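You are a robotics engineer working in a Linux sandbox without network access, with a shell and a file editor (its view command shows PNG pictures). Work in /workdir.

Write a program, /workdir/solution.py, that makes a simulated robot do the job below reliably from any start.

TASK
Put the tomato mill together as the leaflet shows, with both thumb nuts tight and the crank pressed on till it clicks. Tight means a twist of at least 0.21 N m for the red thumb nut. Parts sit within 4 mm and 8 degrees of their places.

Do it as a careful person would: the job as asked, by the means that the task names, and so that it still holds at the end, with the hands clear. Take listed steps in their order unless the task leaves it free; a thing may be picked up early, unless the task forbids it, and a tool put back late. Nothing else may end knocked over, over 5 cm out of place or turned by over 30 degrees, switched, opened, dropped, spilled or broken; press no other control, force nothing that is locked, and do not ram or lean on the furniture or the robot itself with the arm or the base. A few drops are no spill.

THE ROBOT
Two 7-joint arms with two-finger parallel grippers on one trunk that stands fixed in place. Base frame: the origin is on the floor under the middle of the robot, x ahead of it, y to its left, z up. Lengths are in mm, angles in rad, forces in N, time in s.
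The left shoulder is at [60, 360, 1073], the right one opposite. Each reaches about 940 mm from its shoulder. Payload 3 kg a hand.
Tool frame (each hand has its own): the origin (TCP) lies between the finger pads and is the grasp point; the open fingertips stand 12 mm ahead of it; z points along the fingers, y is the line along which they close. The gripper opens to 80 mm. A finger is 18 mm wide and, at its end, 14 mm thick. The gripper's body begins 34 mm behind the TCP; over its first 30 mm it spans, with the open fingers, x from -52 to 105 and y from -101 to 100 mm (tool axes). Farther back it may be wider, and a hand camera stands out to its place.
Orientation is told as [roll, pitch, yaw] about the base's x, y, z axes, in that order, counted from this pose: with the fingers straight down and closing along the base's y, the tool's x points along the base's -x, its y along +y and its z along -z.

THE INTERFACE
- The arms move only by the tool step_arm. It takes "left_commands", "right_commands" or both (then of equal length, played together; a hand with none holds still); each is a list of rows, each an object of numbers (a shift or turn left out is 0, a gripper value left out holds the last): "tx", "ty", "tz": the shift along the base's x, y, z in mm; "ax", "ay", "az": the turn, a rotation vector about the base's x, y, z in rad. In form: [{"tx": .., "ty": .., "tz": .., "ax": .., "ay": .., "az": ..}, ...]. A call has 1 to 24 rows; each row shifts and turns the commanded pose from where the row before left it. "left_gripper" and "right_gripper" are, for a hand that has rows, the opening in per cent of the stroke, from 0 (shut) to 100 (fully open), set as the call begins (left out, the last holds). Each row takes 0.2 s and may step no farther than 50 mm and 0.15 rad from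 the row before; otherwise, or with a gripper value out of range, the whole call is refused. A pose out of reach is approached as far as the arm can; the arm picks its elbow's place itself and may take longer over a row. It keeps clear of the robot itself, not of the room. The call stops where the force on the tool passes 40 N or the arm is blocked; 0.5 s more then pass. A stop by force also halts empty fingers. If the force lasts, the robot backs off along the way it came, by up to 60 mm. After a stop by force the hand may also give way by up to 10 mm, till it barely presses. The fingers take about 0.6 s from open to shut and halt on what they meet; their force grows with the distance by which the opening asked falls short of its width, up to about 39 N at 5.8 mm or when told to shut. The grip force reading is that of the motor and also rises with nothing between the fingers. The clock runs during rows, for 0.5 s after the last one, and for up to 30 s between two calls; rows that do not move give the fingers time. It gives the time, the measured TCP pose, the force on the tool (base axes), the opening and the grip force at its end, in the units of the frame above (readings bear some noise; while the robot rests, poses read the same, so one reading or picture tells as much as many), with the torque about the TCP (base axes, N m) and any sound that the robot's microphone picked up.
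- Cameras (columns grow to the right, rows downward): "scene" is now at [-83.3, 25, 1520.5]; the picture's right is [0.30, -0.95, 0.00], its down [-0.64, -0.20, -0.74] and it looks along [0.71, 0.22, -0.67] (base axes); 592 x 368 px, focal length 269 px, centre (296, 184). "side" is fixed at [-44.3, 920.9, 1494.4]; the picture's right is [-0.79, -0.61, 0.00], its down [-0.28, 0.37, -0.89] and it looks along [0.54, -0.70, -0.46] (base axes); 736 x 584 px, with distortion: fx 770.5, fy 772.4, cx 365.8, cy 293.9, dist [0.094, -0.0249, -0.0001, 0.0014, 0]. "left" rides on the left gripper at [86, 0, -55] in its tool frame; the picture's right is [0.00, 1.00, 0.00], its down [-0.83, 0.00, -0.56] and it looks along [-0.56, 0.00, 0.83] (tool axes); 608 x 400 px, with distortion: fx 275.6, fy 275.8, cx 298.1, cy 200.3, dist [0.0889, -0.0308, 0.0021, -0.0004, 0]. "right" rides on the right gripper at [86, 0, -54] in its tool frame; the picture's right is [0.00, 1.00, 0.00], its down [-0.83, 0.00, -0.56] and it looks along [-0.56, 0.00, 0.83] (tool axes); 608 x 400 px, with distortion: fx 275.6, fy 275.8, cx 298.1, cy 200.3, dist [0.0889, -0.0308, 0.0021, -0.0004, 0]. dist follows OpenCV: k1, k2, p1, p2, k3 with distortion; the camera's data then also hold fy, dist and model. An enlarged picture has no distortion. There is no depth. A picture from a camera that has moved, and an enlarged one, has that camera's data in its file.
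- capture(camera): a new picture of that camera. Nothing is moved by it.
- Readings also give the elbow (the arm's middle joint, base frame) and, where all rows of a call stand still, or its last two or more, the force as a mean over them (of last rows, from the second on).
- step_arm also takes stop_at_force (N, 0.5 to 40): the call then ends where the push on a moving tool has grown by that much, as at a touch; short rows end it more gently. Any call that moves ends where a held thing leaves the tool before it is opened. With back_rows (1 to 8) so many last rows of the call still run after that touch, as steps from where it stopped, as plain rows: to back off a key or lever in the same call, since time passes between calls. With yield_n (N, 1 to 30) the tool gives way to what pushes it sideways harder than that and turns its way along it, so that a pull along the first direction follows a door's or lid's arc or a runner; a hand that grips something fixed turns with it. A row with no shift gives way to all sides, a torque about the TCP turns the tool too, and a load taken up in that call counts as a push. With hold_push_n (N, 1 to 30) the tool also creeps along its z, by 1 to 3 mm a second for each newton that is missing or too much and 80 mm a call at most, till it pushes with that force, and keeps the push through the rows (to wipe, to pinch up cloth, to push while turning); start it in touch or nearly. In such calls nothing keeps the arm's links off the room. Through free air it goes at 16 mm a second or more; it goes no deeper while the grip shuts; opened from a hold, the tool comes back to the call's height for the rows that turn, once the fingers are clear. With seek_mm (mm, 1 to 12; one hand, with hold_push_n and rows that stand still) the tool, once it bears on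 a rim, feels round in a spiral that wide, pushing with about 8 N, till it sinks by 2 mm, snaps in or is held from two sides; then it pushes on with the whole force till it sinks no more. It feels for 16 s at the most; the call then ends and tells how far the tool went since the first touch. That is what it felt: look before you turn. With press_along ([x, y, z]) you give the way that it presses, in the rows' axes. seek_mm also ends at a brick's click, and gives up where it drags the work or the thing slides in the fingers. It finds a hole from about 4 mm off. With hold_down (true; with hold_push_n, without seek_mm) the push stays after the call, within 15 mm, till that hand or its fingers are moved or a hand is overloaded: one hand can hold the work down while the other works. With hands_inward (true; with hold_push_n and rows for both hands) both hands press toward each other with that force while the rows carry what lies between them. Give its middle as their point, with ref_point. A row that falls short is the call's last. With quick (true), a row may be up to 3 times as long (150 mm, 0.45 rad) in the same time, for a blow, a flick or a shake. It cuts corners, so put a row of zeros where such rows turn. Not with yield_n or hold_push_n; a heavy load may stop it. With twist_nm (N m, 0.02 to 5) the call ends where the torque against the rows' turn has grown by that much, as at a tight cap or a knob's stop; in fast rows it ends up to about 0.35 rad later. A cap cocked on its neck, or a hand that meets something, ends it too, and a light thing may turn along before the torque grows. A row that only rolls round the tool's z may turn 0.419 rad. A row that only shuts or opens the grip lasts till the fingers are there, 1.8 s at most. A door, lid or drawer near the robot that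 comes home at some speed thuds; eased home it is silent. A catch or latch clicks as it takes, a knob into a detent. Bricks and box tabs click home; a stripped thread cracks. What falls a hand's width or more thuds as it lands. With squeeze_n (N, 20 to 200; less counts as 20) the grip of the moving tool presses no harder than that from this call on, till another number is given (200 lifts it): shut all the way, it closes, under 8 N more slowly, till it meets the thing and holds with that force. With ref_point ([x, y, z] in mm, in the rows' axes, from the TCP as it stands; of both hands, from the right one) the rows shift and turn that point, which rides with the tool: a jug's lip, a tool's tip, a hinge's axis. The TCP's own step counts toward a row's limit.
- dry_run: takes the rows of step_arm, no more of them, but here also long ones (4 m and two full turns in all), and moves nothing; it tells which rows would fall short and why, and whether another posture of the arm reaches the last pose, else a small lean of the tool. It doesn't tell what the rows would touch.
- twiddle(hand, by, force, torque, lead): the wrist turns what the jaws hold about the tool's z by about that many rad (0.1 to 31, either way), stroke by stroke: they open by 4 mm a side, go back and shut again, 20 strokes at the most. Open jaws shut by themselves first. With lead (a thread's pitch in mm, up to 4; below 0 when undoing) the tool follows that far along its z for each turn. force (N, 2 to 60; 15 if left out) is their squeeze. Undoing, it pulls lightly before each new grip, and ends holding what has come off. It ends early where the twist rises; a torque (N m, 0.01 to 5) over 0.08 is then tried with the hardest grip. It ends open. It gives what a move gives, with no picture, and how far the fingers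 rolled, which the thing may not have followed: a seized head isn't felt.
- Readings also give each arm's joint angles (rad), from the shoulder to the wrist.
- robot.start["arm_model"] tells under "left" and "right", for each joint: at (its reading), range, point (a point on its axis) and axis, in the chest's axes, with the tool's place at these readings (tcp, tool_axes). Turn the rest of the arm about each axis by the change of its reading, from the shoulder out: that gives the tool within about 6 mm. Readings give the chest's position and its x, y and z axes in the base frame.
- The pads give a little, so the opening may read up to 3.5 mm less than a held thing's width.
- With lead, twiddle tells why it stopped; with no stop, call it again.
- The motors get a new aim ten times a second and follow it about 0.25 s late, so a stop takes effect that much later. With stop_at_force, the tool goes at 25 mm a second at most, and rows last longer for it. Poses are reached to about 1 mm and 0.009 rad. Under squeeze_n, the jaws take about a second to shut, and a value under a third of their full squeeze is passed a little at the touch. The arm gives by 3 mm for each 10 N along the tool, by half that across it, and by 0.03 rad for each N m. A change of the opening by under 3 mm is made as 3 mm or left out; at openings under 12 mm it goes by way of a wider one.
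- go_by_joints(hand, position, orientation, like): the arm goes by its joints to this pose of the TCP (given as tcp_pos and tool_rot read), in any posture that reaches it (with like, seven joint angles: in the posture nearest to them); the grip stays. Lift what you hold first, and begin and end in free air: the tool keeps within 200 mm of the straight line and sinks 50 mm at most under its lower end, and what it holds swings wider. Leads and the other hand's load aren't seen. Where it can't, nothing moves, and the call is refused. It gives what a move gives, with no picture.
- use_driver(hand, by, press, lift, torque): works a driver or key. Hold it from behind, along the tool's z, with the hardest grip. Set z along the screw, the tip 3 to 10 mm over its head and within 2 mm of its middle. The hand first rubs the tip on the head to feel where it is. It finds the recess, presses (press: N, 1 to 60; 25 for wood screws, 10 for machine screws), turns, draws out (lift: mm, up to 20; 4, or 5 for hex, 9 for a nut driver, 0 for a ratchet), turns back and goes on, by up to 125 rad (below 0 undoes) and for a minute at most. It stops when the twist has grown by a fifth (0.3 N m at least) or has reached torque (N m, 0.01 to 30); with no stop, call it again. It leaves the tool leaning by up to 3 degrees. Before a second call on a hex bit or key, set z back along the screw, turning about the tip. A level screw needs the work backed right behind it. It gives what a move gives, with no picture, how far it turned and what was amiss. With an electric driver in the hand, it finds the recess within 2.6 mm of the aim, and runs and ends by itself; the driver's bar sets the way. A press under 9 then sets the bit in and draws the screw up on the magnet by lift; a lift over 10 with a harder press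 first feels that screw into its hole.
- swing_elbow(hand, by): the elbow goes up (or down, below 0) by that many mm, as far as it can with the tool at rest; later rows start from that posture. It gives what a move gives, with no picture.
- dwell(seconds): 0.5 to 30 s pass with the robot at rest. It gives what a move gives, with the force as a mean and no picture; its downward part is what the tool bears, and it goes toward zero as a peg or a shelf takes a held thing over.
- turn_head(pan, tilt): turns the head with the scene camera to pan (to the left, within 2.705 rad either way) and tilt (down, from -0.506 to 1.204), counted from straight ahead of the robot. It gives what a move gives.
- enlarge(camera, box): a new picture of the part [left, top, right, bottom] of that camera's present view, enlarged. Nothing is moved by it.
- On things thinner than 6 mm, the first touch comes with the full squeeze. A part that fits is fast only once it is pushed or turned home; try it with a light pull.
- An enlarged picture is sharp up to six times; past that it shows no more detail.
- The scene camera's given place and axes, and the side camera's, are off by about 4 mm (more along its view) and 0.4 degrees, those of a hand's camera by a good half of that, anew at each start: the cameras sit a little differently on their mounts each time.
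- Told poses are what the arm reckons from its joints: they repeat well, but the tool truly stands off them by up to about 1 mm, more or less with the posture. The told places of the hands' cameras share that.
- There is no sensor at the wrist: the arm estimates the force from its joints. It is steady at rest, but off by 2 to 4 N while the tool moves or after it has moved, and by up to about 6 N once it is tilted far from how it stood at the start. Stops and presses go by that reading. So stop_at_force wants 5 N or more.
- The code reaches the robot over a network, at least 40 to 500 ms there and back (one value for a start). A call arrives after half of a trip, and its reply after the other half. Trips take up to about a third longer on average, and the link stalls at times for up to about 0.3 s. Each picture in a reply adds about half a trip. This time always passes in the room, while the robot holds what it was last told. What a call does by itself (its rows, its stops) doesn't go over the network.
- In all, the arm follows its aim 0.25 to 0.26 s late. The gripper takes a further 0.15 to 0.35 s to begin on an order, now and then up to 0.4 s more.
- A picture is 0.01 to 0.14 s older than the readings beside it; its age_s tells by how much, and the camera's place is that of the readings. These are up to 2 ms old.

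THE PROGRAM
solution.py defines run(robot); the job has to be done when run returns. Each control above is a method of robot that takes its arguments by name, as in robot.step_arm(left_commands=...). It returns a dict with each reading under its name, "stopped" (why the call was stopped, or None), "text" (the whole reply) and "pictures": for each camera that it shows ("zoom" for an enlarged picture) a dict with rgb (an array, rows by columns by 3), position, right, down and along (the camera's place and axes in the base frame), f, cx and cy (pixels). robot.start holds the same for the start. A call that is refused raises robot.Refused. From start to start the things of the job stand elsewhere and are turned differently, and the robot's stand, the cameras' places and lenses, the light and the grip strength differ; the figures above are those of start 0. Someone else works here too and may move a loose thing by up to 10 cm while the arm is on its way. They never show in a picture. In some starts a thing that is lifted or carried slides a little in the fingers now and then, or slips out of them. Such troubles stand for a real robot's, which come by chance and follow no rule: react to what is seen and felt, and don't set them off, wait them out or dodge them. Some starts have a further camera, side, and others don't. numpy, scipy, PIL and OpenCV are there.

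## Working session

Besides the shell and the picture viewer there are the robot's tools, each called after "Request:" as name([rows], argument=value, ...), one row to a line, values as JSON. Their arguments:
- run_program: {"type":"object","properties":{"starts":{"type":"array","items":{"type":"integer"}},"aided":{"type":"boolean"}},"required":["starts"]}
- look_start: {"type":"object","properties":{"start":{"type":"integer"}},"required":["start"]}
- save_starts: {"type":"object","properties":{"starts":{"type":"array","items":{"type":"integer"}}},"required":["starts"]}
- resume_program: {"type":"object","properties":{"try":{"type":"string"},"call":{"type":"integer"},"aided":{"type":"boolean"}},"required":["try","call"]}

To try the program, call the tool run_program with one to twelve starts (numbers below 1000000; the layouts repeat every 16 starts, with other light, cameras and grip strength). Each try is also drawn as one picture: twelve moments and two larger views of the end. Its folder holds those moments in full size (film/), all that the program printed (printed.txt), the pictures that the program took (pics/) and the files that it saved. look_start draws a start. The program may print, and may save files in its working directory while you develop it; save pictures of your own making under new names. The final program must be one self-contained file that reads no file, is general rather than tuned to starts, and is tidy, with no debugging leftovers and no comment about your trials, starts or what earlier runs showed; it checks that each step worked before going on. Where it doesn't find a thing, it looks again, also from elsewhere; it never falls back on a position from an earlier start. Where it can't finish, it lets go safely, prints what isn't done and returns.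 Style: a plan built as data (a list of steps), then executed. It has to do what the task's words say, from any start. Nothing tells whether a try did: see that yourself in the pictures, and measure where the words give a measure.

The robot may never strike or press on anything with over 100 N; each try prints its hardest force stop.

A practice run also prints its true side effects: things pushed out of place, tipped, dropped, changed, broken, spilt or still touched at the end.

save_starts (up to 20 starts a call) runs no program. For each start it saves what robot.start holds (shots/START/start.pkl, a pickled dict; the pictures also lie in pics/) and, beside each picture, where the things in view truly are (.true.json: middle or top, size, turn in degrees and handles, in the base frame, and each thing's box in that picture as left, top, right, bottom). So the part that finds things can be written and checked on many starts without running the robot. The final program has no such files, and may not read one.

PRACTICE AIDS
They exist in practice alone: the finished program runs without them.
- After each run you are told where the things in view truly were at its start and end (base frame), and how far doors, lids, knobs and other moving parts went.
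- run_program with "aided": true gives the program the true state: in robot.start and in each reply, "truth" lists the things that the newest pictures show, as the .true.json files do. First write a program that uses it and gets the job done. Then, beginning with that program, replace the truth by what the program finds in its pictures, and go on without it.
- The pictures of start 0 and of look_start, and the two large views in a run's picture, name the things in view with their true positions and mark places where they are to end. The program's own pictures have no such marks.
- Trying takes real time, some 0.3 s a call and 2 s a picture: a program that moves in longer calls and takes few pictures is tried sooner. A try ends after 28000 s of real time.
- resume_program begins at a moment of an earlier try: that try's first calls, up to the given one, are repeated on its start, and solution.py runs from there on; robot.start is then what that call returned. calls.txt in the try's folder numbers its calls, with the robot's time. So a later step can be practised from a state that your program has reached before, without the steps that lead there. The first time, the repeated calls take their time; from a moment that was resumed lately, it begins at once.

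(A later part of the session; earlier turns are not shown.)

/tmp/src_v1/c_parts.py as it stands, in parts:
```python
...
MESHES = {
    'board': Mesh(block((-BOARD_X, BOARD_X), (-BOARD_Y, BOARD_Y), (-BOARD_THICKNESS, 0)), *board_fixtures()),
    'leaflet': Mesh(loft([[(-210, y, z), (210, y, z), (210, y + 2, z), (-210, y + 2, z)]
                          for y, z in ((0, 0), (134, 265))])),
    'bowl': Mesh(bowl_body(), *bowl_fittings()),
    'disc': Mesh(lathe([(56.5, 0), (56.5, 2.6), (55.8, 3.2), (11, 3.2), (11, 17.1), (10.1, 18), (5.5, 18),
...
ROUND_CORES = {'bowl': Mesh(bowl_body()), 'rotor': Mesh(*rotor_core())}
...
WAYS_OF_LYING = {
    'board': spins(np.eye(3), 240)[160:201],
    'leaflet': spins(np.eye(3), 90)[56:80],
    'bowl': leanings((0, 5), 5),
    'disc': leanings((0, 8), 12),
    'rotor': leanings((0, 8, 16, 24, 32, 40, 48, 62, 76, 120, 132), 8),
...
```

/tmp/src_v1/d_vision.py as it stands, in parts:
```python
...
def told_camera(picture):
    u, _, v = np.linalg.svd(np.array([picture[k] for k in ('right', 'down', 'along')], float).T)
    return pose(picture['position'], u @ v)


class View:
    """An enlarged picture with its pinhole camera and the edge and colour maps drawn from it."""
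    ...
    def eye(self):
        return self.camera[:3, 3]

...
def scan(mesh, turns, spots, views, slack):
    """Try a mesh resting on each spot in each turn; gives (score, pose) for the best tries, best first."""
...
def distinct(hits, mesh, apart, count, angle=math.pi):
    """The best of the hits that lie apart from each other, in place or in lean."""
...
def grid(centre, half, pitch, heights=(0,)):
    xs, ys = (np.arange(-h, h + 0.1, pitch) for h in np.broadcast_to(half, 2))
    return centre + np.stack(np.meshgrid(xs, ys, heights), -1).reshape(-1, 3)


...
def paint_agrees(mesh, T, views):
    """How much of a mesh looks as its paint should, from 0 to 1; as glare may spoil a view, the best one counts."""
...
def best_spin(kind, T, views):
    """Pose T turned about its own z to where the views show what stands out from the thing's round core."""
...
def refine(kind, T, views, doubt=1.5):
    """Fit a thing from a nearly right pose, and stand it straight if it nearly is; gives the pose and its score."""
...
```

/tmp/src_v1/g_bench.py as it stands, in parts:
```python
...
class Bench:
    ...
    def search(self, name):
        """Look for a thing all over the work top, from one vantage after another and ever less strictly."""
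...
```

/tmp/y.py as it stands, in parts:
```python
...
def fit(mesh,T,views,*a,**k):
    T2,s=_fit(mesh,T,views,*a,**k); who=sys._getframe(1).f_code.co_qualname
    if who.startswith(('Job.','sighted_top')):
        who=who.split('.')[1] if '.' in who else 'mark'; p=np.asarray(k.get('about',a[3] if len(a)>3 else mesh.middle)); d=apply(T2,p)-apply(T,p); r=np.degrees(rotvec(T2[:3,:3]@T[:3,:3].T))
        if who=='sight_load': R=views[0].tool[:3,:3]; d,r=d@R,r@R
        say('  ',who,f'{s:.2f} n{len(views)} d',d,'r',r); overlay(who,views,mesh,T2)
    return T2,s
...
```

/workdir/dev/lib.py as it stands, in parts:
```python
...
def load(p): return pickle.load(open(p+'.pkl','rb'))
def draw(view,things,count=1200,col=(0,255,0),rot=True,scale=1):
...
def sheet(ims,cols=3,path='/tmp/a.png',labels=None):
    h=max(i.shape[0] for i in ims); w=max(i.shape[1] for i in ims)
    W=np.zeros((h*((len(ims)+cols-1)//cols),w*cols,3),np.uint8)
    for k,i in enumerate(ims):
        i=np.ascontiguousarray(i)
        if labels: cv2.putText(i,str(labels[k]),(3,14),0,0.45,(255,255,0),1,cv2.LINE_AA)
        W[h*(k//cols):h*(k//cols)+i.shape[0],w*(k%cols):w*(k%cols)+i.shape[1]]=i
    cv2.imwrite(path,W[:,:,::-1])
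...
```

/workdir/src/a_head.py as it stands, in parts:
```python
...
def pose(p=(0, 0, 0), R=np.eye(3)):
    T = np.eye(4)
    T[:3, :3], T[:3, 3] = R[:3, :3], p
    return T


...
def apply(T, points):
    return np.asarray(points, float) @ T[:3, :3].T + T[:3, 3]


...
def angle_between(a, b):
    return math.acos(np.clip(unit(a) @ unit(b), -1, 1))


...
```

Request:
resume_program(try="048_start346", call=673)

```text
start 346: the program ran to its end; ended at 1426 s after 59 calls; force stops 0; side effects: mill nut1 is still touched; picture: runs/049_start346/film.png
truly, at the start (base frame, mm): tomato mill bowl middle [533.0, -29.0, 829.0], turned -88.0 degrees; sieve disc middle [383.0, 347.0, 763.0], turned -74.0 degrees; mill rotor middle [699.0, 269.0, 794.0], turned -125.0 degrees; short spring middle [637.0, 369.0, 771.0], turned 59.0 degrees; cross bar middle [636.0, -326.0, 764.0], turned -88.0 degrees; bearing bush middle [635.0, 133.0, 761.0], turned -177.0 degrees; red thumb nut middle [507.0, -204.0, 762.0], turned -117.0 degrees; red thumb nut middle [554.0, -405.0, 762.0], turned -101.0 degrees; mill crank middle [475.0, -324.0, 767.0], turned 43.0 degrees
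truly, at the end (base frame, mm): tomato mill bowl middle [524.0, -34.0, 829.0], turned -98.0 degrees; sieve disc middle [552.0, -38.0, 825.0], turned -38.0 degrees; mill rotor middle [552.0, -38.0, 871.0], turned -97.0 degrees; short spring middle [552.0, -38.0, 871.0], turned 118.0 degrees; cross bar middle [552.0, -38.0, 891.0], turned -98.0 degrees; bearing bush middle [551.0, -38.0, 896.0], turned -164.0 degrees; red thumb nut middle [567.0, 72.0, 902.0], turned -142.0 degrees; red thumb nut middle [538.0, -147.0, 902.0], turned 108.0 degrees; mill crank middle [475.0, -324.0, 767.0], turned 43.0 degrees; grey prep board middle [527.0, -29.0, 754.0], turned -88.0 degrees; leaflet middle [848.0, -317.0, 873.0], turned -89.0 degrees
end cpu 1 MB 94
```

```bash
cd /workdir && grep -v -E "^(left_|chest|head)" runs/049_start346/log.txt | cut -c1-330
```

```text
[677] time: 1348.7
right_tcp_pos: [566.4, -136.1, 911.9]
right_tool_rot: [-0.014, -0.028, 0.082]
right_force: [0.9, -0.5, -0.1]
right_mean force: [0.91, -0.54, -0.11]
right_wrist_torque: [-0.16, 0.07, -0.02]
right_finger_gap: 0.0
right_finger_force: 27.9
right_joint angles: [0.833, 0.257, -0.414, 2.218, 0.127, 0.672, 0.251]
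right_elbow: [187.2, -269.0, 1359.9]
fingers rolled: 0.0
strokes: 0
stopped: the jaws are shut, and hold nothing
[677] [ 566. -136.  912.] lean 2 yaw 5 0.0 [ 0.83  0.26 -0.41  2.22  0.13  0.67  0.25]
[704]    proof 0.082 [0.01, -0.04, -0.07, -0.09, -0.01, 0.02] [-0.0, -0.1, -0.05, 0.03, 0.1, 0.11, 0.09, -0.03, 0.08, 0.09, 0.06, 0.08, 0.03, 0.07, 0.01, 0.11]
[704]   tool [ 567. -136.  912.] lean 2 yaw -17
[707]    * twiddle [] right [567.4, -136.3, 912.0] F [1.9, -1.2, -0.3] M [-0.04, 0.09, 0.06] gap 0.0 {'stopped': 'the jaws are shut, and hold nothing', 'fingers rolled': 0.0, 'strokes': 0}
[707] ght_wrist_torque: [-0.04, 0.09, 0.06]
right_finger_gap: 0.0
right_finger_force: 27.6
right_joint angles: [0.855, 0.262, -0.436, 2.211, 0.136, 0.679, 0.618]
right_elbow: [187.0, -267.0, 1359.1]
fingers rolled: 0.0
strokes: 0
stopped: the jaws are shut, and hold nothing
[732]    proof -0.001 [0.04, -0.0, 0.02, 0.03, 0.03, 0.04] [0.03, 0.06, -0.02, -0.02, -0.01, 0.02, 0.05, 0.11, -0.03, -0.01, 0.1, 0.07, 0.07, 0.08, 0.04, -0.08]
[732]   tool [ 568. -137.  912.] lean 2 yaw -38
[735]    * twiddle [] right [567.8, -136.2, 911.9] F [-1.4, -0.6, -1.5] M [0.03, -0.17, -0.16] gap 0.0 {'stopped': 'the jaws are shut, and hold nothing', 'fingers rolled': 0.0, 'strokes': 0}
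[735] ght_wrist_torque: [0.03, -0.17, -0.16]
right_finger_gap: 0.0
right_finger_force: 28.4
right_joint angles: [0.878, 0.267, -0.459, 2.21, 0.147, 0.679, 0.979]
right_elbow: [187.1, -263.9, 1358.0]
fingers rolled: 0.0
strokes: 0
stopped: the jaws are shut, and hold nothing
```

```bash
cd /workdir && python3 - <<'E'
import glob,re,numpy as np
tot=[]
for f in sorted(glob.glob('runs/0[2-4]*/log.txt')):
    r=0;done=False
    for l in open(f):
        if '* twiddle' in l and not done:
            m=re.search(r"'stopped': (None|'[^']*'), 'fingers rolled': ([-\d.]+)",l)
            if m:
                r+=float(m[2])
                if m[1]!='None': tot.append(r); done=True
        elif 'STEP' in l: r=0;done=False
print(np.sort(tot).round(1))
E
cat > /tmp/m.py <<'E'
import sys; sys.path.insert(0,'/workdir/dev')
from lib import *
def view(n):
    f=f'/workdir/runs/048_start349/pics/{n}_zoom.png'; d=json.load(open(f[:-3]+'json')); d['rgb']=cv2.imread(f)[:,:,::-1]
    return View(d,np.eye(4),told_camera(d),[])
ims=[]
for a,b in ((186,190),(204,207),(260,263),(2531,2534)):
    vs=[view(a),view(b)]; guess=pose((708,335,756)); core=ROUND_CORES['rotor']; mesh=MESHES['rotor']
    under=np.r_[apply(guess,core.middle)[:2],754]; spots=grid(under,18,2.4,np.arange(-18,19,3))
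    hits=distinct(scan(core,WAYS_OF_LYING['rotor'],spots,vs,1.8),core,5,5,0.25)
    fits=[fit(core,T,vs,(1.5,)*3,(0.06,)*3) for _,T in hits]
    print(a,[(round(h[0],2),round(s,2),T[:3,3].round(0),round(math.degrees(angle_between(T[:3,2],Z)))) for h,(T,s) in zip(hits,fits)])
    T=max(fits,key=lambda t:t[1])[0]; T2=best_spin('rotor',T,vs); T3,s=refine('rotor',T2,vs); print('  ',round(s,2),paint_agrees(mesh,T3,vs),T3[:3,3].round(1),math.degrees(math.atan2(T3[1,0],T3[0,0])))
    if a!=260: ims+=[cv2.resize(draw(v,[(mesh,T3)]),(456,300)) for v in vs]
sheet(ims,cols=3)
E
timeout 300 python3 -u /tmp/m.py
```

```text
[ 0.   0.   0.  37.2 37.4 37.4 37.4 37.6 37.6 37.6 37.6 37.6 37.6 37.6
 37.7 37.7 37.7 37.8 37.8 37.8 37.8 37.8 37.8 37.8 37.9 37.9 37.9 37.9
 37.9 37.9 37.9 37.9 37.9 38.  38.  38.  38.  38.  38.  38.  38.  38.
 38.  38.  38.  38.  38.  38.  38.  38.  38.  38.1 38.1 38.1 38.1 38.1
 38.1 38.1 38.1 38.1 38.1 38.1 38.1 38.1 38.1 38.1 38.1 38.1 38.1 38.1
 38.1 38.2 38.2 38.2 38.2 38.2 38.3 38.3 38.3 38.3 38.3 38.3 38.3 38.3
 38.6 39.9 40.8]
186 [(0.45, 0.66, array([685., 326., 754.]), 34), (0.42, 0.65, array([685., 326., 754.]), 34), (0.35, 0.52, array([682., 325., 754.]), 43), (0.33, 0.42, array([693., 326., 747.]), 18), (0.33, 0.42, array([692., 325., 747.]), 20)]
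   0.66 1.0 [685.3 326.2 753.7] -161.6120125874359
204 [(0.45, 0.68, array([686., 326., 754.]), 34), (0.39, 0.67, array([686., 327., 755.]), 34), (0.36, 0.68, array([686., 326., 753.]), 34), (0.35, 0.47, array([689., 325., 752.]), 30), (0.34, 0.47, array([680., 326., 756.]), 47)]
   0.69 1.0 [686.1 326.3 753.5] -161.68588675019004
260 [(0.45, 0.67, array([685., 326., 754.]), 34), (0.42, 0.66, array([685., 326., 754.]), 34), (0.34, 0.52, array([682., 325., 754.]), 44), (0.32, 0.45, array([690., 326., 748.]), 24), (0.32, 0.51, array([687., 324., 753.]), 32)]
   0.65 1.0 [685.4 326.1 753.4] -161.6322979029106
2531 [(0.45, 0.67, array([685., 326., 754.]), 34), (0.43, 0.67, array([685., 326., 754.]), 34), (0.35, 0.51, array([682., 325., 754.]), 44), (0.33, 0.45, array([687., 325., 753.]), 31), (0.32, 0.39, array([697., 328., 752.]), 15)]
   0.66 1.0 [685.4 326.2 753.6] -161.57213160501496
```

View /tmp/a.png

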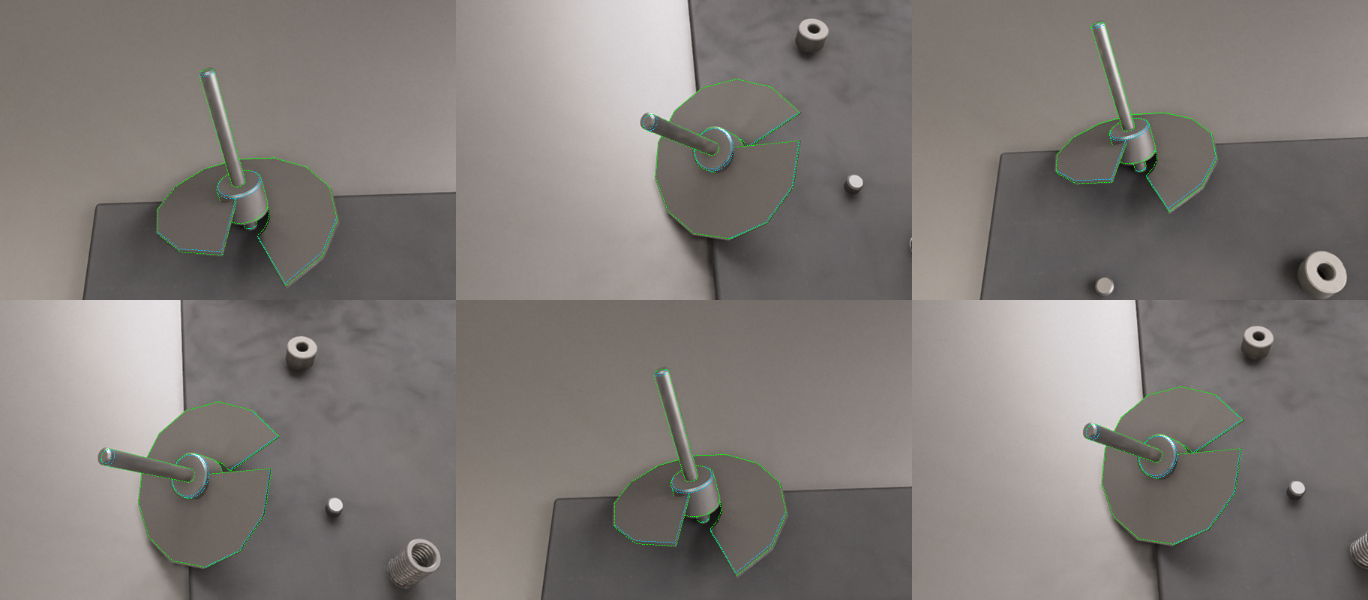

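```bash
cd /workdir && ls src dev && wc -l src/*.py
```

```text
dev:
base.py
cases.py
chain.py
ev.py
lib.py
mont.py
ov.py
regress.py
replay.py
shapes.py
stress.py
t1.py
t10.py
t2.py
t3.py
t4.py
t5.py
t6.py
t7.py
t8.py
t9.py
tab.py
why.py
x_collect.py
x_log.py
x_survey.py

src:
a_head.py
b_mesh.py
c_parts.py
d_vision.py
e_arm.py
f_space.py
g_bench.py
h_grips.py
i_job.py
   71 src/a_head.py
   89 src/b_mesh.py
  122 src/c_parts.py
  360 src/d_vision.py
  223 src/e_arm.py
  129 src/f_space.py
  217 src/g_bench.py
  202 src/h_grips.py
  359 src/i_job.py
 1772 total
```

```bash
cd /workdir && cat src/a_head.py src/c_parts.py src/e_arm.py
```

```text
"""Put the tomato mill together.

The parts are found by fitting their shapes to pictures from the hand cameras. PLAN, at the end, lists them in the
leaflet's order; each is carried to its seat, made fast if it has to be, and looked at again before the next one.
"""
import itertools
import math
from contextlib import suppress
from dataclasses import dataclass, field, replace

import cv2
import numpy as np
from scipy import ndimage
from scipy.linalg import block_diag
from scipy.spatial.distance import cdist
from scipy.spatial.transform import Rotation

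X, Y, Z = np.eye(3)


# ---------------------------------------------------------------- poses

def unit(v):
    v = np.asarray(v, float)
    return v / np.maximum(np.linalg.norm(v, axis=-1, keepdims=True), 1e-9)


def turn(rotvec):
    return cv2.Rodrigues(np.asarray(rotvec, float))[0]


def rotvec(R):
    skew = np.array([R[2, 1] - R[1, 2], R[0, 2] - R[2, 0], R[1, 0] - R[0, 1]]) / 2
    sine, cosine = math.sqrt(skew @ skew), (R[0, 0] + R[1, 1] + R[2, 2] - 1) / 2
    if cosine < -0.99:
        return Rotation.from_matrix(R[:3, :3]).as_rotvec()
    return skew * (math.atan2(sine, cosine) / sine if sine > 1e-9 else 1.0)


def pose(p=(0, 0, 0), R=np.eye(3)):
    T = np.eye(4)
    T[:3, :3], T[:3, 3] = R[:3, :3], p
    return T


def inverse(T):
    return pose(-T[:3, :3].T @ T[:3, 3], T[:3, :3].T)


def apply(T, points):
    return np.asarray(points, float) @ T[:3, :3].T + T[:3, 3]


def shifted(T, by):
    return pose(T[:3, 3] + by, T)


def angle_between(a, b):
    return math.acos(np.clip(unit(a) @ unit(b), -1, 1))


def swing(a, b):
    """The shortest turn that takes direction a to direction b."""
    axis = np.cross(a, b)
    return turn(unit(axis if np.linalg.norm(axis) > 1e-9 else X) * angle_between(a, b))


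def flat(v):
    return np.asarray(v, float) * (1, 1, 0)


# ---------------------------------------------------------------- the kit, in mm
# Each part has its own frame: z is up once it is fitted, and the origin lies in the middle of its underside.
# The bowl's x runs through its two studs, and its handle points along -y.

SEAT, EAR, STUD_TOP, STUD_X = 62.0, 134.5, 151.0, 110.2
ROTOR_FOOT, ROTOR_LENGTH = SEAT + 5.0, 99.0
BAR_TOP = EAR + 5.0
CLEAR = ROTOR_FOOT + ROTOR_LENGTH + 20.0  # a height at which a carried part passes over the mill
BOARD_X, BOARD_Y, BOARD_THICKNESS, BOARD_TOP = 440.0, 160.0, 14.0, 754.0
SOCKET = (-245.0, 70.0, 0.0)
STROKE = 80.0


def bowl_body():
    return lathe([(60.7, 61), (60.9, 71.6), (96.3, 132.6), (92.6, 131.6), (58.2, 71.6), (58, SEAT - 0.7),
                  (51.4, SEAT - 0.7), (51.4, 60)], hollow=True, sides=64)


def stud(side):
    return lathe([(2.9, EAR), (2.9, STUD_TOP - 1), (2, STUD_TOP)], pose(side * STUD_X * X), sides=16)


def bowl_fittings():
    handle = pose((0, -106.8, 122.8), swing(Z, -Y))
    solids = [lathe([(8.9, 0), (10.9, 2), (10.9, 63), (8.9, 65)], handle, RED, sides=16)]
    for side in (-1, 1):
        solids += [block(sorted((side * 93.7, side * 126)), (-13.4, 13.4), (EAR - 4.2, EAR)), stud(side)]
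    for k in range(3):
        out = turn(Z * k * 2 * math.pi / 3) @ Y
        solids += [lathe([(9, 0), (9, 11.8)], pose(104 * out), RED, sides=16),
                   rod(104 * out + 11.8 * Z, 93.9 * out + 88.4 * Z, 4)]
    return solids


def rotor_core():
    return [lathe([(3, 0), (3.9, 1), (3.9, 13)], sides=16),
            lathe([(13, 13), (13, 30), (12, 31)], sides=24),
            lathe([(4, 31), (4, ROTOR_LENGTH - 0.9), (3.1, ROTOR_LENGTH)], sides=20)]


def rotor_blade():
    section = ((12.6, 0), (12.6, 2.1), (51, 2.1), (51, 0))
    return loft([[(r * math.cos(a), r * math.sin(a), z + up) for r, up in section]
                 for a, z in zip(np.linspace(0, 5.79, 13), np.linspace(-0.5, 27.3, 13))])


def crank_solids():
    hub = [(10.9, 0), (10.9, 14.2), (10, 15.1), (10.9, 16), (10.9, 19), (9.9, 20),
           (0.01, 20), (0.01, 15), (4.3, 15), (4.3, 0.9), (5.2, 0)]
    knob = [(6.4, 4.5), (9.7, 15), (12, 27), (12.6, 36), (12.3, 41), (10.7, 43.8), (8, 45)]
    return [lathe(hub, hollow=True), block((8, 71.3), (-7.5, 7.5), (0.1, 4.5)), lathe(knob, pose(63 * X), RED)]


def bar_solids():
    holes = [lathe([(r, 4.9), (r, 5.02)], pose(x * X), sides=20) for x, r in ((-110, 3.6), (0, 7.5), (110, 3.6))]
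    return [block((-126, 126), (-12.8, 12.8), (0, 5))] + holes


def finger_solids(gap):
    def section(half, inner, outer, z):
        return [(-half, inner, z), (half, inner, z), (half, outer, z), (-half, outer, z)]

    tip = [(8.8, -5.9), (8.6, 9.2), (7.9, 10.8), (6.1, 11.7)]
    finger = [[section(half, 0, 9.4, z) for half, z in tip], [section(half, 9.4, 14.25, z) for half, z in tip],
              [section(10.25, 17.1, 24.8, -22), section(9, 8, 15.5, -6.2)]]
    return [loft(apply(pose(R=turn(Z * a)) @ pose(Y * gap / 2), rings)) for a in (0, math.pi) for rings in finger]


def board_fixtures():
    pegs = [lathe([(4, 0), (4, 7)], pose((-365, y, 0)), sides=8) for y in (-30, 70)]
    rests = [block((x - 4, x + 4), (80, 120), (0, 8)) for x in (250, 350)]
    return [lathe([(11, 0), (11, 14), (4.5, 14), (4.5, 0)], pose(SOCKET), hollow=True, sides=16)] + pegs + rests


FIXTURES = Mesh(*board_fixtures())
MESHES = {
    'board': Mesh(block((-BOARD_X, BOARD_X), (-BOARD_Y, BOARD_Y), (-BOARD_THICKNESS, 0)), *board_fixtures()),
    'leaflet': Mesh(loft([[(-210, y, z), (210, y, z), (210, y + 2, z), (-210, y + 2, z)]
                          for y, z in ((0, 0), (134, 265))])),
    'bowl': Mesh(bowl_body(), *bowl_fittings()),
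    'disc': Mesh(lathe([(56.5, 0), (56.5, 2.6), (55.8, 3.2), (11, 3.2), (11, 17.1), (10.1, 18), (5.5, 18),
                        (4.6, 17.1), (4.6, 0)], hollow=True, sides=40)),
    'rotor': Mesh(*rotor_core(), rotor_blade()),
    'spring': Mesh(lathe([(8.1, 0), (8.5, 0.4), (8.2, 1.5), (8.2, 32.5), (8.5, 33.6), (8.1, 34), (6.4, 34), (6, 33.6),
                          (6, 0.4), (6.4, 0)], paint=RIBBED, hollow=True)),
    'bar': Mesh(*bar_solids()),
    'bush': Mesh(lathe([(6.3, 0), (7, 0.7), (7, 5), (11.3, 5), (12, 5.7), (12, 14.3), (11.3, 15), (5.2, 15),
                        (4.5, 14.3), (4.5, 0.7), (5.2, 0)], hollow=True)),
    'nut': Mesh(lathe([(6.8, 0), (7.5, 0.7), (7.5, 4), (3.25, 4), (3.25, 0.8), (4.05, 0)], hollow=True),
                lathe([(14.35, 4), (14.6, 5), (14.6, 16), (14.35, 17), (4.05, 17), (3.25, 16.2), (3.25, 4)],
                      paint=RED, hollow=True)),
    'crank': Mesh(*crank_solids()),
}
ROUND_CORES = {'bowl': Mesh(bowl_body()), 'rotor': Mesh(*rotor_core())}
TRIMMINGS = {'bowl': Mesh(*bowl_fittings()), 'rotor': Mesh(rotor_blade())}


def spins(R, count):
    return [turn(Z * k * 2 * math.pi / count) @ R for k in range(count)]


def leanings(degrees, pitch):
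    """Turns that tip z by each of these angles to all sides, about pitch degrees apart."""
    tilts = np.radians(degrees)
    return [R for t in tilts for R in spins(turn(Y * t), max(1, round(360 * math.sin(t) / pitch)))]


WAYS_OF_LYING = {
    'board': spins(np.eye(3), 240)[160:201],
    'leaflet': spins(np.eye(3), 90)[56:80],
    'bowl': leanings((0, 5), 5),
    'disc': leanings((0, 8), 12),
    'rotor': leanings((0, 8, 16, 24, 32, 40, 48, 62, 76, 120, 132), 8),
    'spring': leanings((0, 70, 90), 12),
    'bar': spins(np.eye(3), 120)[:60],
    'bush': leanings((0, 35, 62, 90, 145, 180), 24),
    'nut': leanings((0, 30, 60, 90, 150, 180), 24),
    'crank': [R for roll, dip in ((0, 0), (-1.43, 0), (1.43, 0), (-1.75, 0.2), (1.75, 0.2))
              for R in spins(turn(Y * dip) @ turn(X * roll), 48)],
}


# ---------------------------------------------------------------- arms

DOWN = np.diag([-1.0, 1.0, -1.0])
PICTURE = np.array([608, 400])
TOUCH = 6.0
ROW_KEYS = ('tx', 'ty', 'tz', 'ax', 'ay', 'az')


class Setback(Exception):
    """Something did not go as meant; the step may be tried again."""


def heading(yaw, pitch=0.0):
    """The tool's axes: fingers down, leaning by pitch about their closing line, turned by yaw."""
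    return turn(Z * yaw) @ turn(Y * pitch) @ DOWN


@dataclass
class Load:
    """What a hand holds: its name, its pose in the tool's frame, and the stretch of it between the pads."""
    name: str
    pose: np.ndarray
    hold: 'Hold'
    pick: np.ndarray = None  # the tool's pose where it is taken

    @property
    def up(self):
        """The direction in the tool's frame that pointed up where the load lay."""
        return self.pick[2, :3]


class Arm:
    """One arm with its gripper and hand camera."""

    def __init__(self, robot, name):
        self.robot, self.name = robot, name
        self.side = 1 if name == 'left' else -1
        self.model = {k: np.array(v, float) for k, v in robot.start['arm_model'][name].items()}
        self.chest = pose(robot.start['chest position'], np.array(robot.start['chest axes'], float).T)
        self.shoulder = apply(self.chest, self.model['point'][0])
        self.rest = pose(self.shoulder + (260, 0, 120), heading(-0.4 * self.side))
        self.note(robot.start)
        self.aim, self.load = self.tool, None
        self.lens = robot.start['pictures'][name]
        self.mount = inverse(self.tool) @ told_camera(self.lens)

    def note(self, reply):
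        def get(key):
            return np.array(reply[f'{self.name}_{key}'], float)

        self.tool = pose(get('tcp_pos'), Rotation.from_euler('xyz', get('tool_rot')).as_matrix() @ DOWN)
        self.joints, self.gap = get('joint angles'), float(get('finger_gap'))
        self.reply = reply
        return reply

    def forward(self, joints):
        """The tool's pose and each joint's point and axis at these angles."""
        R, p, points, axes = self.chest[:3, :3], self.chest[:3, 3], [], []
        for point, axis, by in zip(self.model['point'], self.model['axis'], joints - self.model['at']):
            points.append(R @ point + p)
            axes.append(R @ axis)
            R = R @ turn(axis * by)
            p = points[-1] - R @ point
        return pose(R @ self.model['tcp'] + p, R @ self.model['tool_axes'].T), np.array(points), np.array(axes)

    def posture(self, T):
        """Easy joint angles, elbow up, that put the tool at T, or None."""
        wrist = apply(T, (0, 0, -207))
        if np.linalg.norm(wrist - self.shoulder) > 803:
            return None
        low, high = self.model['range'].T + np.array([[0.1], [-0.1]])
        low[3], high[3] = 0.62, high[3] + 0.07
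        middle, free = (low[6] + high[6]) / 2, np.array([1, 1, 0.15, 1, 1, 1, 1.0])
        q, worst = np.array([0, 0.3, 0, 2.0, 0, 0.9, 0]), math.inf
        for count in range(30):
            now, points, axes = self.forward(q)
            miss = np.concatenate([(T[:3, 3] - now[:3, 3]) / 400, rotvec(T[:3, :3] @ now[:3, :3].T)])
            before, worst = worst, np.abs(miss).max()
            if worst < 0.002:
                return q if low[6] <= q[6] <= high[6] and abs(q[2]) < 0.7 else None
            if count > 8 and worst > 0.97 * before:
                break
            jac = np.vstack([np.cross(axes, now[:3, 3] - points).T / 400, axes.T])
            step = free * (jac.T @ np.linalg.solve(jac * free @ jac.T + 0.002 * np.eye(6), miss))
            q = q + step * min(1.0, 0.6 / np.abs(step).max())
            q[:6] = q[:6].clip(low[:6], high[:6])
            q[6] = (q[6] - middle + math.pi) % (2 * math.pi) + middle - math.pi
        return None

    def strain(self, joints):
        """How near the joints are to their ends, or the arm to its full stretch."""
        low, high = self.model['range'].T
        slack = np.r_[joints - low, high - joints, joints[3] - 0.5]
        return float(np.square((1 - slack / 0.7).clip(0)).sum())

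    def azimuth(self, point):
        return math.atan2(point[1] - self.shoulder[1], point[0] - self.shoulder[0])

    def play(self, rows, **options):
        """One step_arm call; gives why it stopped, if it did."""
        reply = self.note(self.robot.step_arm(**{f'{self.name}_commands': rows}, **options))
        for row in rows:
            step = np.array([row.get(k, 0.0) for k in ROW_KEYS])
            self.aim = nudged(self.aim, step, self.aim[:3, 3])
        if reply['stopped'] or 'hold_push_n' in options or not self.is_at(self.aim, 4.0):
            self.aim = self.tool
        return reply['stopped']

    def is_at(self, T, within):
        off = inverse(self.tool) @ T
        return np.linalg.norm(off[:3, 3]) < within and np.linalg.norm(rotvec(off)) < within / 100

    def follow(self, corners, pace=40.0, **options):
        """Go through these poses in straight lines, at most pace mm a row; gives why it stopped, if it did."""
        steps, at = [], self.aim
        for T in corners:
            step = np.r_[T[:3, 3] - at[:3, 3], rotvec(T[:3, :3] @ at[:3, :3].T)]
            count = math.ceil(max(np.linalg.norm(step[:3]) / pace, np.linalg.norm(step[3:]) / 0.14))
            if np.abs(step).max() > 1e-6:
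                steps, at = steps + [step / count] * count, T
        rows = [dict(zip(ROW_KEYS, map(float, step))) for step in steps]
        for k in range(0, len(rows), 24):
            stopped = self.play(rows[k:k + 24], **options)
            if stopped:
                return stopped
        return None

    def swing_to(self, T, joints):
        """Go to pose T by the joints, into that posture; gives why it stopped, if it did."""
        angles = Rotation.from_matrix(T[:3, :3] @ DOWN).as_euler('xyz')
        reply = self.note(self.robot.go_by_joints(hand=self.name, position=T[:3, 3].tolist(),
                                                  orientation=angles.tolist(), like=joints.tolist()))
        self.aim = T if self.is_at(T, 4.0) else self.tool
        return reply['stopped']

    def advance(self, shift, pace):
        """Shift the tool gently, and stop at a touch; gives why it stopped, if it did."""
        return self.follow([shifted(self.aim, shift)], pace, stop_at_force=TOUCH)

    def home_in(self, T, point=(0, 0, 0)):
        """Take out the arm's small errors, so that this point of the tool comes to where T puts it."""
        for _ in range(4):
            miss = np.r_[apply(T, point) - apply(self.tool, point), rotvec(T[:3, :3] @ self.tool[:3, :3].T)]
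            if np.linalg.norm(miss[:3]) < 0.35 and np.linalg.norm(miss[3:]) < 0.004:
                return
            self.follow([nudged(self.aim, 0.8 * miss, apply(self.aim, point))])

    def jaws(self, gap, **options):
        share = float(np.clip(100 * gap / STROKE, 0, 100))
        self.play([{}] * 5, **{f'{self.name}_gripper': share}, **options)

    def twiddle(self, **options):
        reply = self.note(self.robot.twiddle(hand=self.name, **options))
        self.aim = self.tool
        return reply

    def roll(self, by):
        """Roll about the tool's z and rest; gives the twist against a clockwise roll."""
        self.play([dict(zip(ROW_KEYS[3:], (by * self.tool[:3, 2]).tolist())), {}, {}, {}])
        return -self.tool[:3, 2] @ self.reply[f'{self.name}_wrist_torque']

    def proof_twist(self, twist):
        """Grip what lies between the open jaws and turn it by small steps, up to that twist; gives the twist felt."""
        gap, felt = self.gap, []
        self.roll(-0.4)
        idle = np.mean([self.roll(0.035) for _ in range(6)])
        self.jaws(0)
        while len(felt) < 4 or len(felt) < 16 and np.mean(felt[-4:]) < twist:
            felt.append(self.roll(0.035) - idle)
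        self.jaws(gap)
        return np.mean(felt[-4:])

    def holds(self):
        return self.load is not None and -4.5 < self.gap - self.load.hold.width < 3.0

    def check_load(self):
        if self.load and not self.holds():
            name, self.load = self.load.name, None
            raise Setback(f'the {name} has slipped out')

    def viewpoint(self, point, azimuth, slant, distance):
        """The tool's pose from which the camera sees a point along that azimuth, slant rad off the plumb line."""
        R = heading(azimuth, float(np.clip(0.5 - slant, 0, 0.3)))
        sight = turn(Z * azimuth) @ (math.sin(slant), 0, -math.cos(slant))
        return pose(point - distance * sight - R @ self.mount[:3, 3], R)

    def pixel(self, point):
        """Where a point lies in the camera's whole picture, and how deep."""
        local = apply(inverse(self.tool @ self.mount), point)
        depth = max(local[2], 30.0)
        return local[:2] / depth * self.lens['f'] + (self.lens['cx'], self.lens['cy']), depth

    def sees(self, point):
        return np.all(np.abs(self.pixel(point)[0] - PICTURE / 2) < PICTURE / 2 - 10)

    def zoom(self, point, radius):
        """An enlarged view of the ball of that radius round a point, once the arm has settled."""
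        self.note(self.robot.dwell(seconds=0.5))
        middle, depth = self.pixel(point)
        height = np.clip(2 * radius * self.lens['f'] / depth, PICTURE[1] / 6, PICTURE[1])
        size = np.floor(PICTURE * height / PICTURE[1])
        corner = np.rint(np.clip(middle - size / 2, 0, PICTURE - size))
        box = [int(b) for b in (*corner, *(corner + size))]
        picture = self.robot.enlarge(camera=self.name, box=box)['pictures']['zoom']
        hand = [(Mesh(*finger_solids(self.gap)), self.tool)]
        if self.load:
            hand.append((MESHES[kind_of(self.load.name)], self.tool @ self.load.pose))
        return View(picture, self.tool, self.mount, hand)

    def sight_fingers(self):
        """Find how the camera sits on the hand from views of the open fingers; gives those views."""
        views = [self.zoom(apply(self.tool, (2, side * 50, -3)), 21) for side in (-1, 1)]
        for view in views:
            view.hidden_by = []
        fingers, tool = Mesh(*finger_solids(STROKE)), views[0].tool
        T = tool
        for doubt in (3.0, 0.7):
            T, sure = fit(fingers, T, views, [doubt] * 3, (0.003, 0.001, 0.003), tool, (0, 0, 0), 800)
        if sure > 0.4:
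            self.mount = inverse(T) @ tool @ self.mount
        return views if sure > 0.4 else []
```

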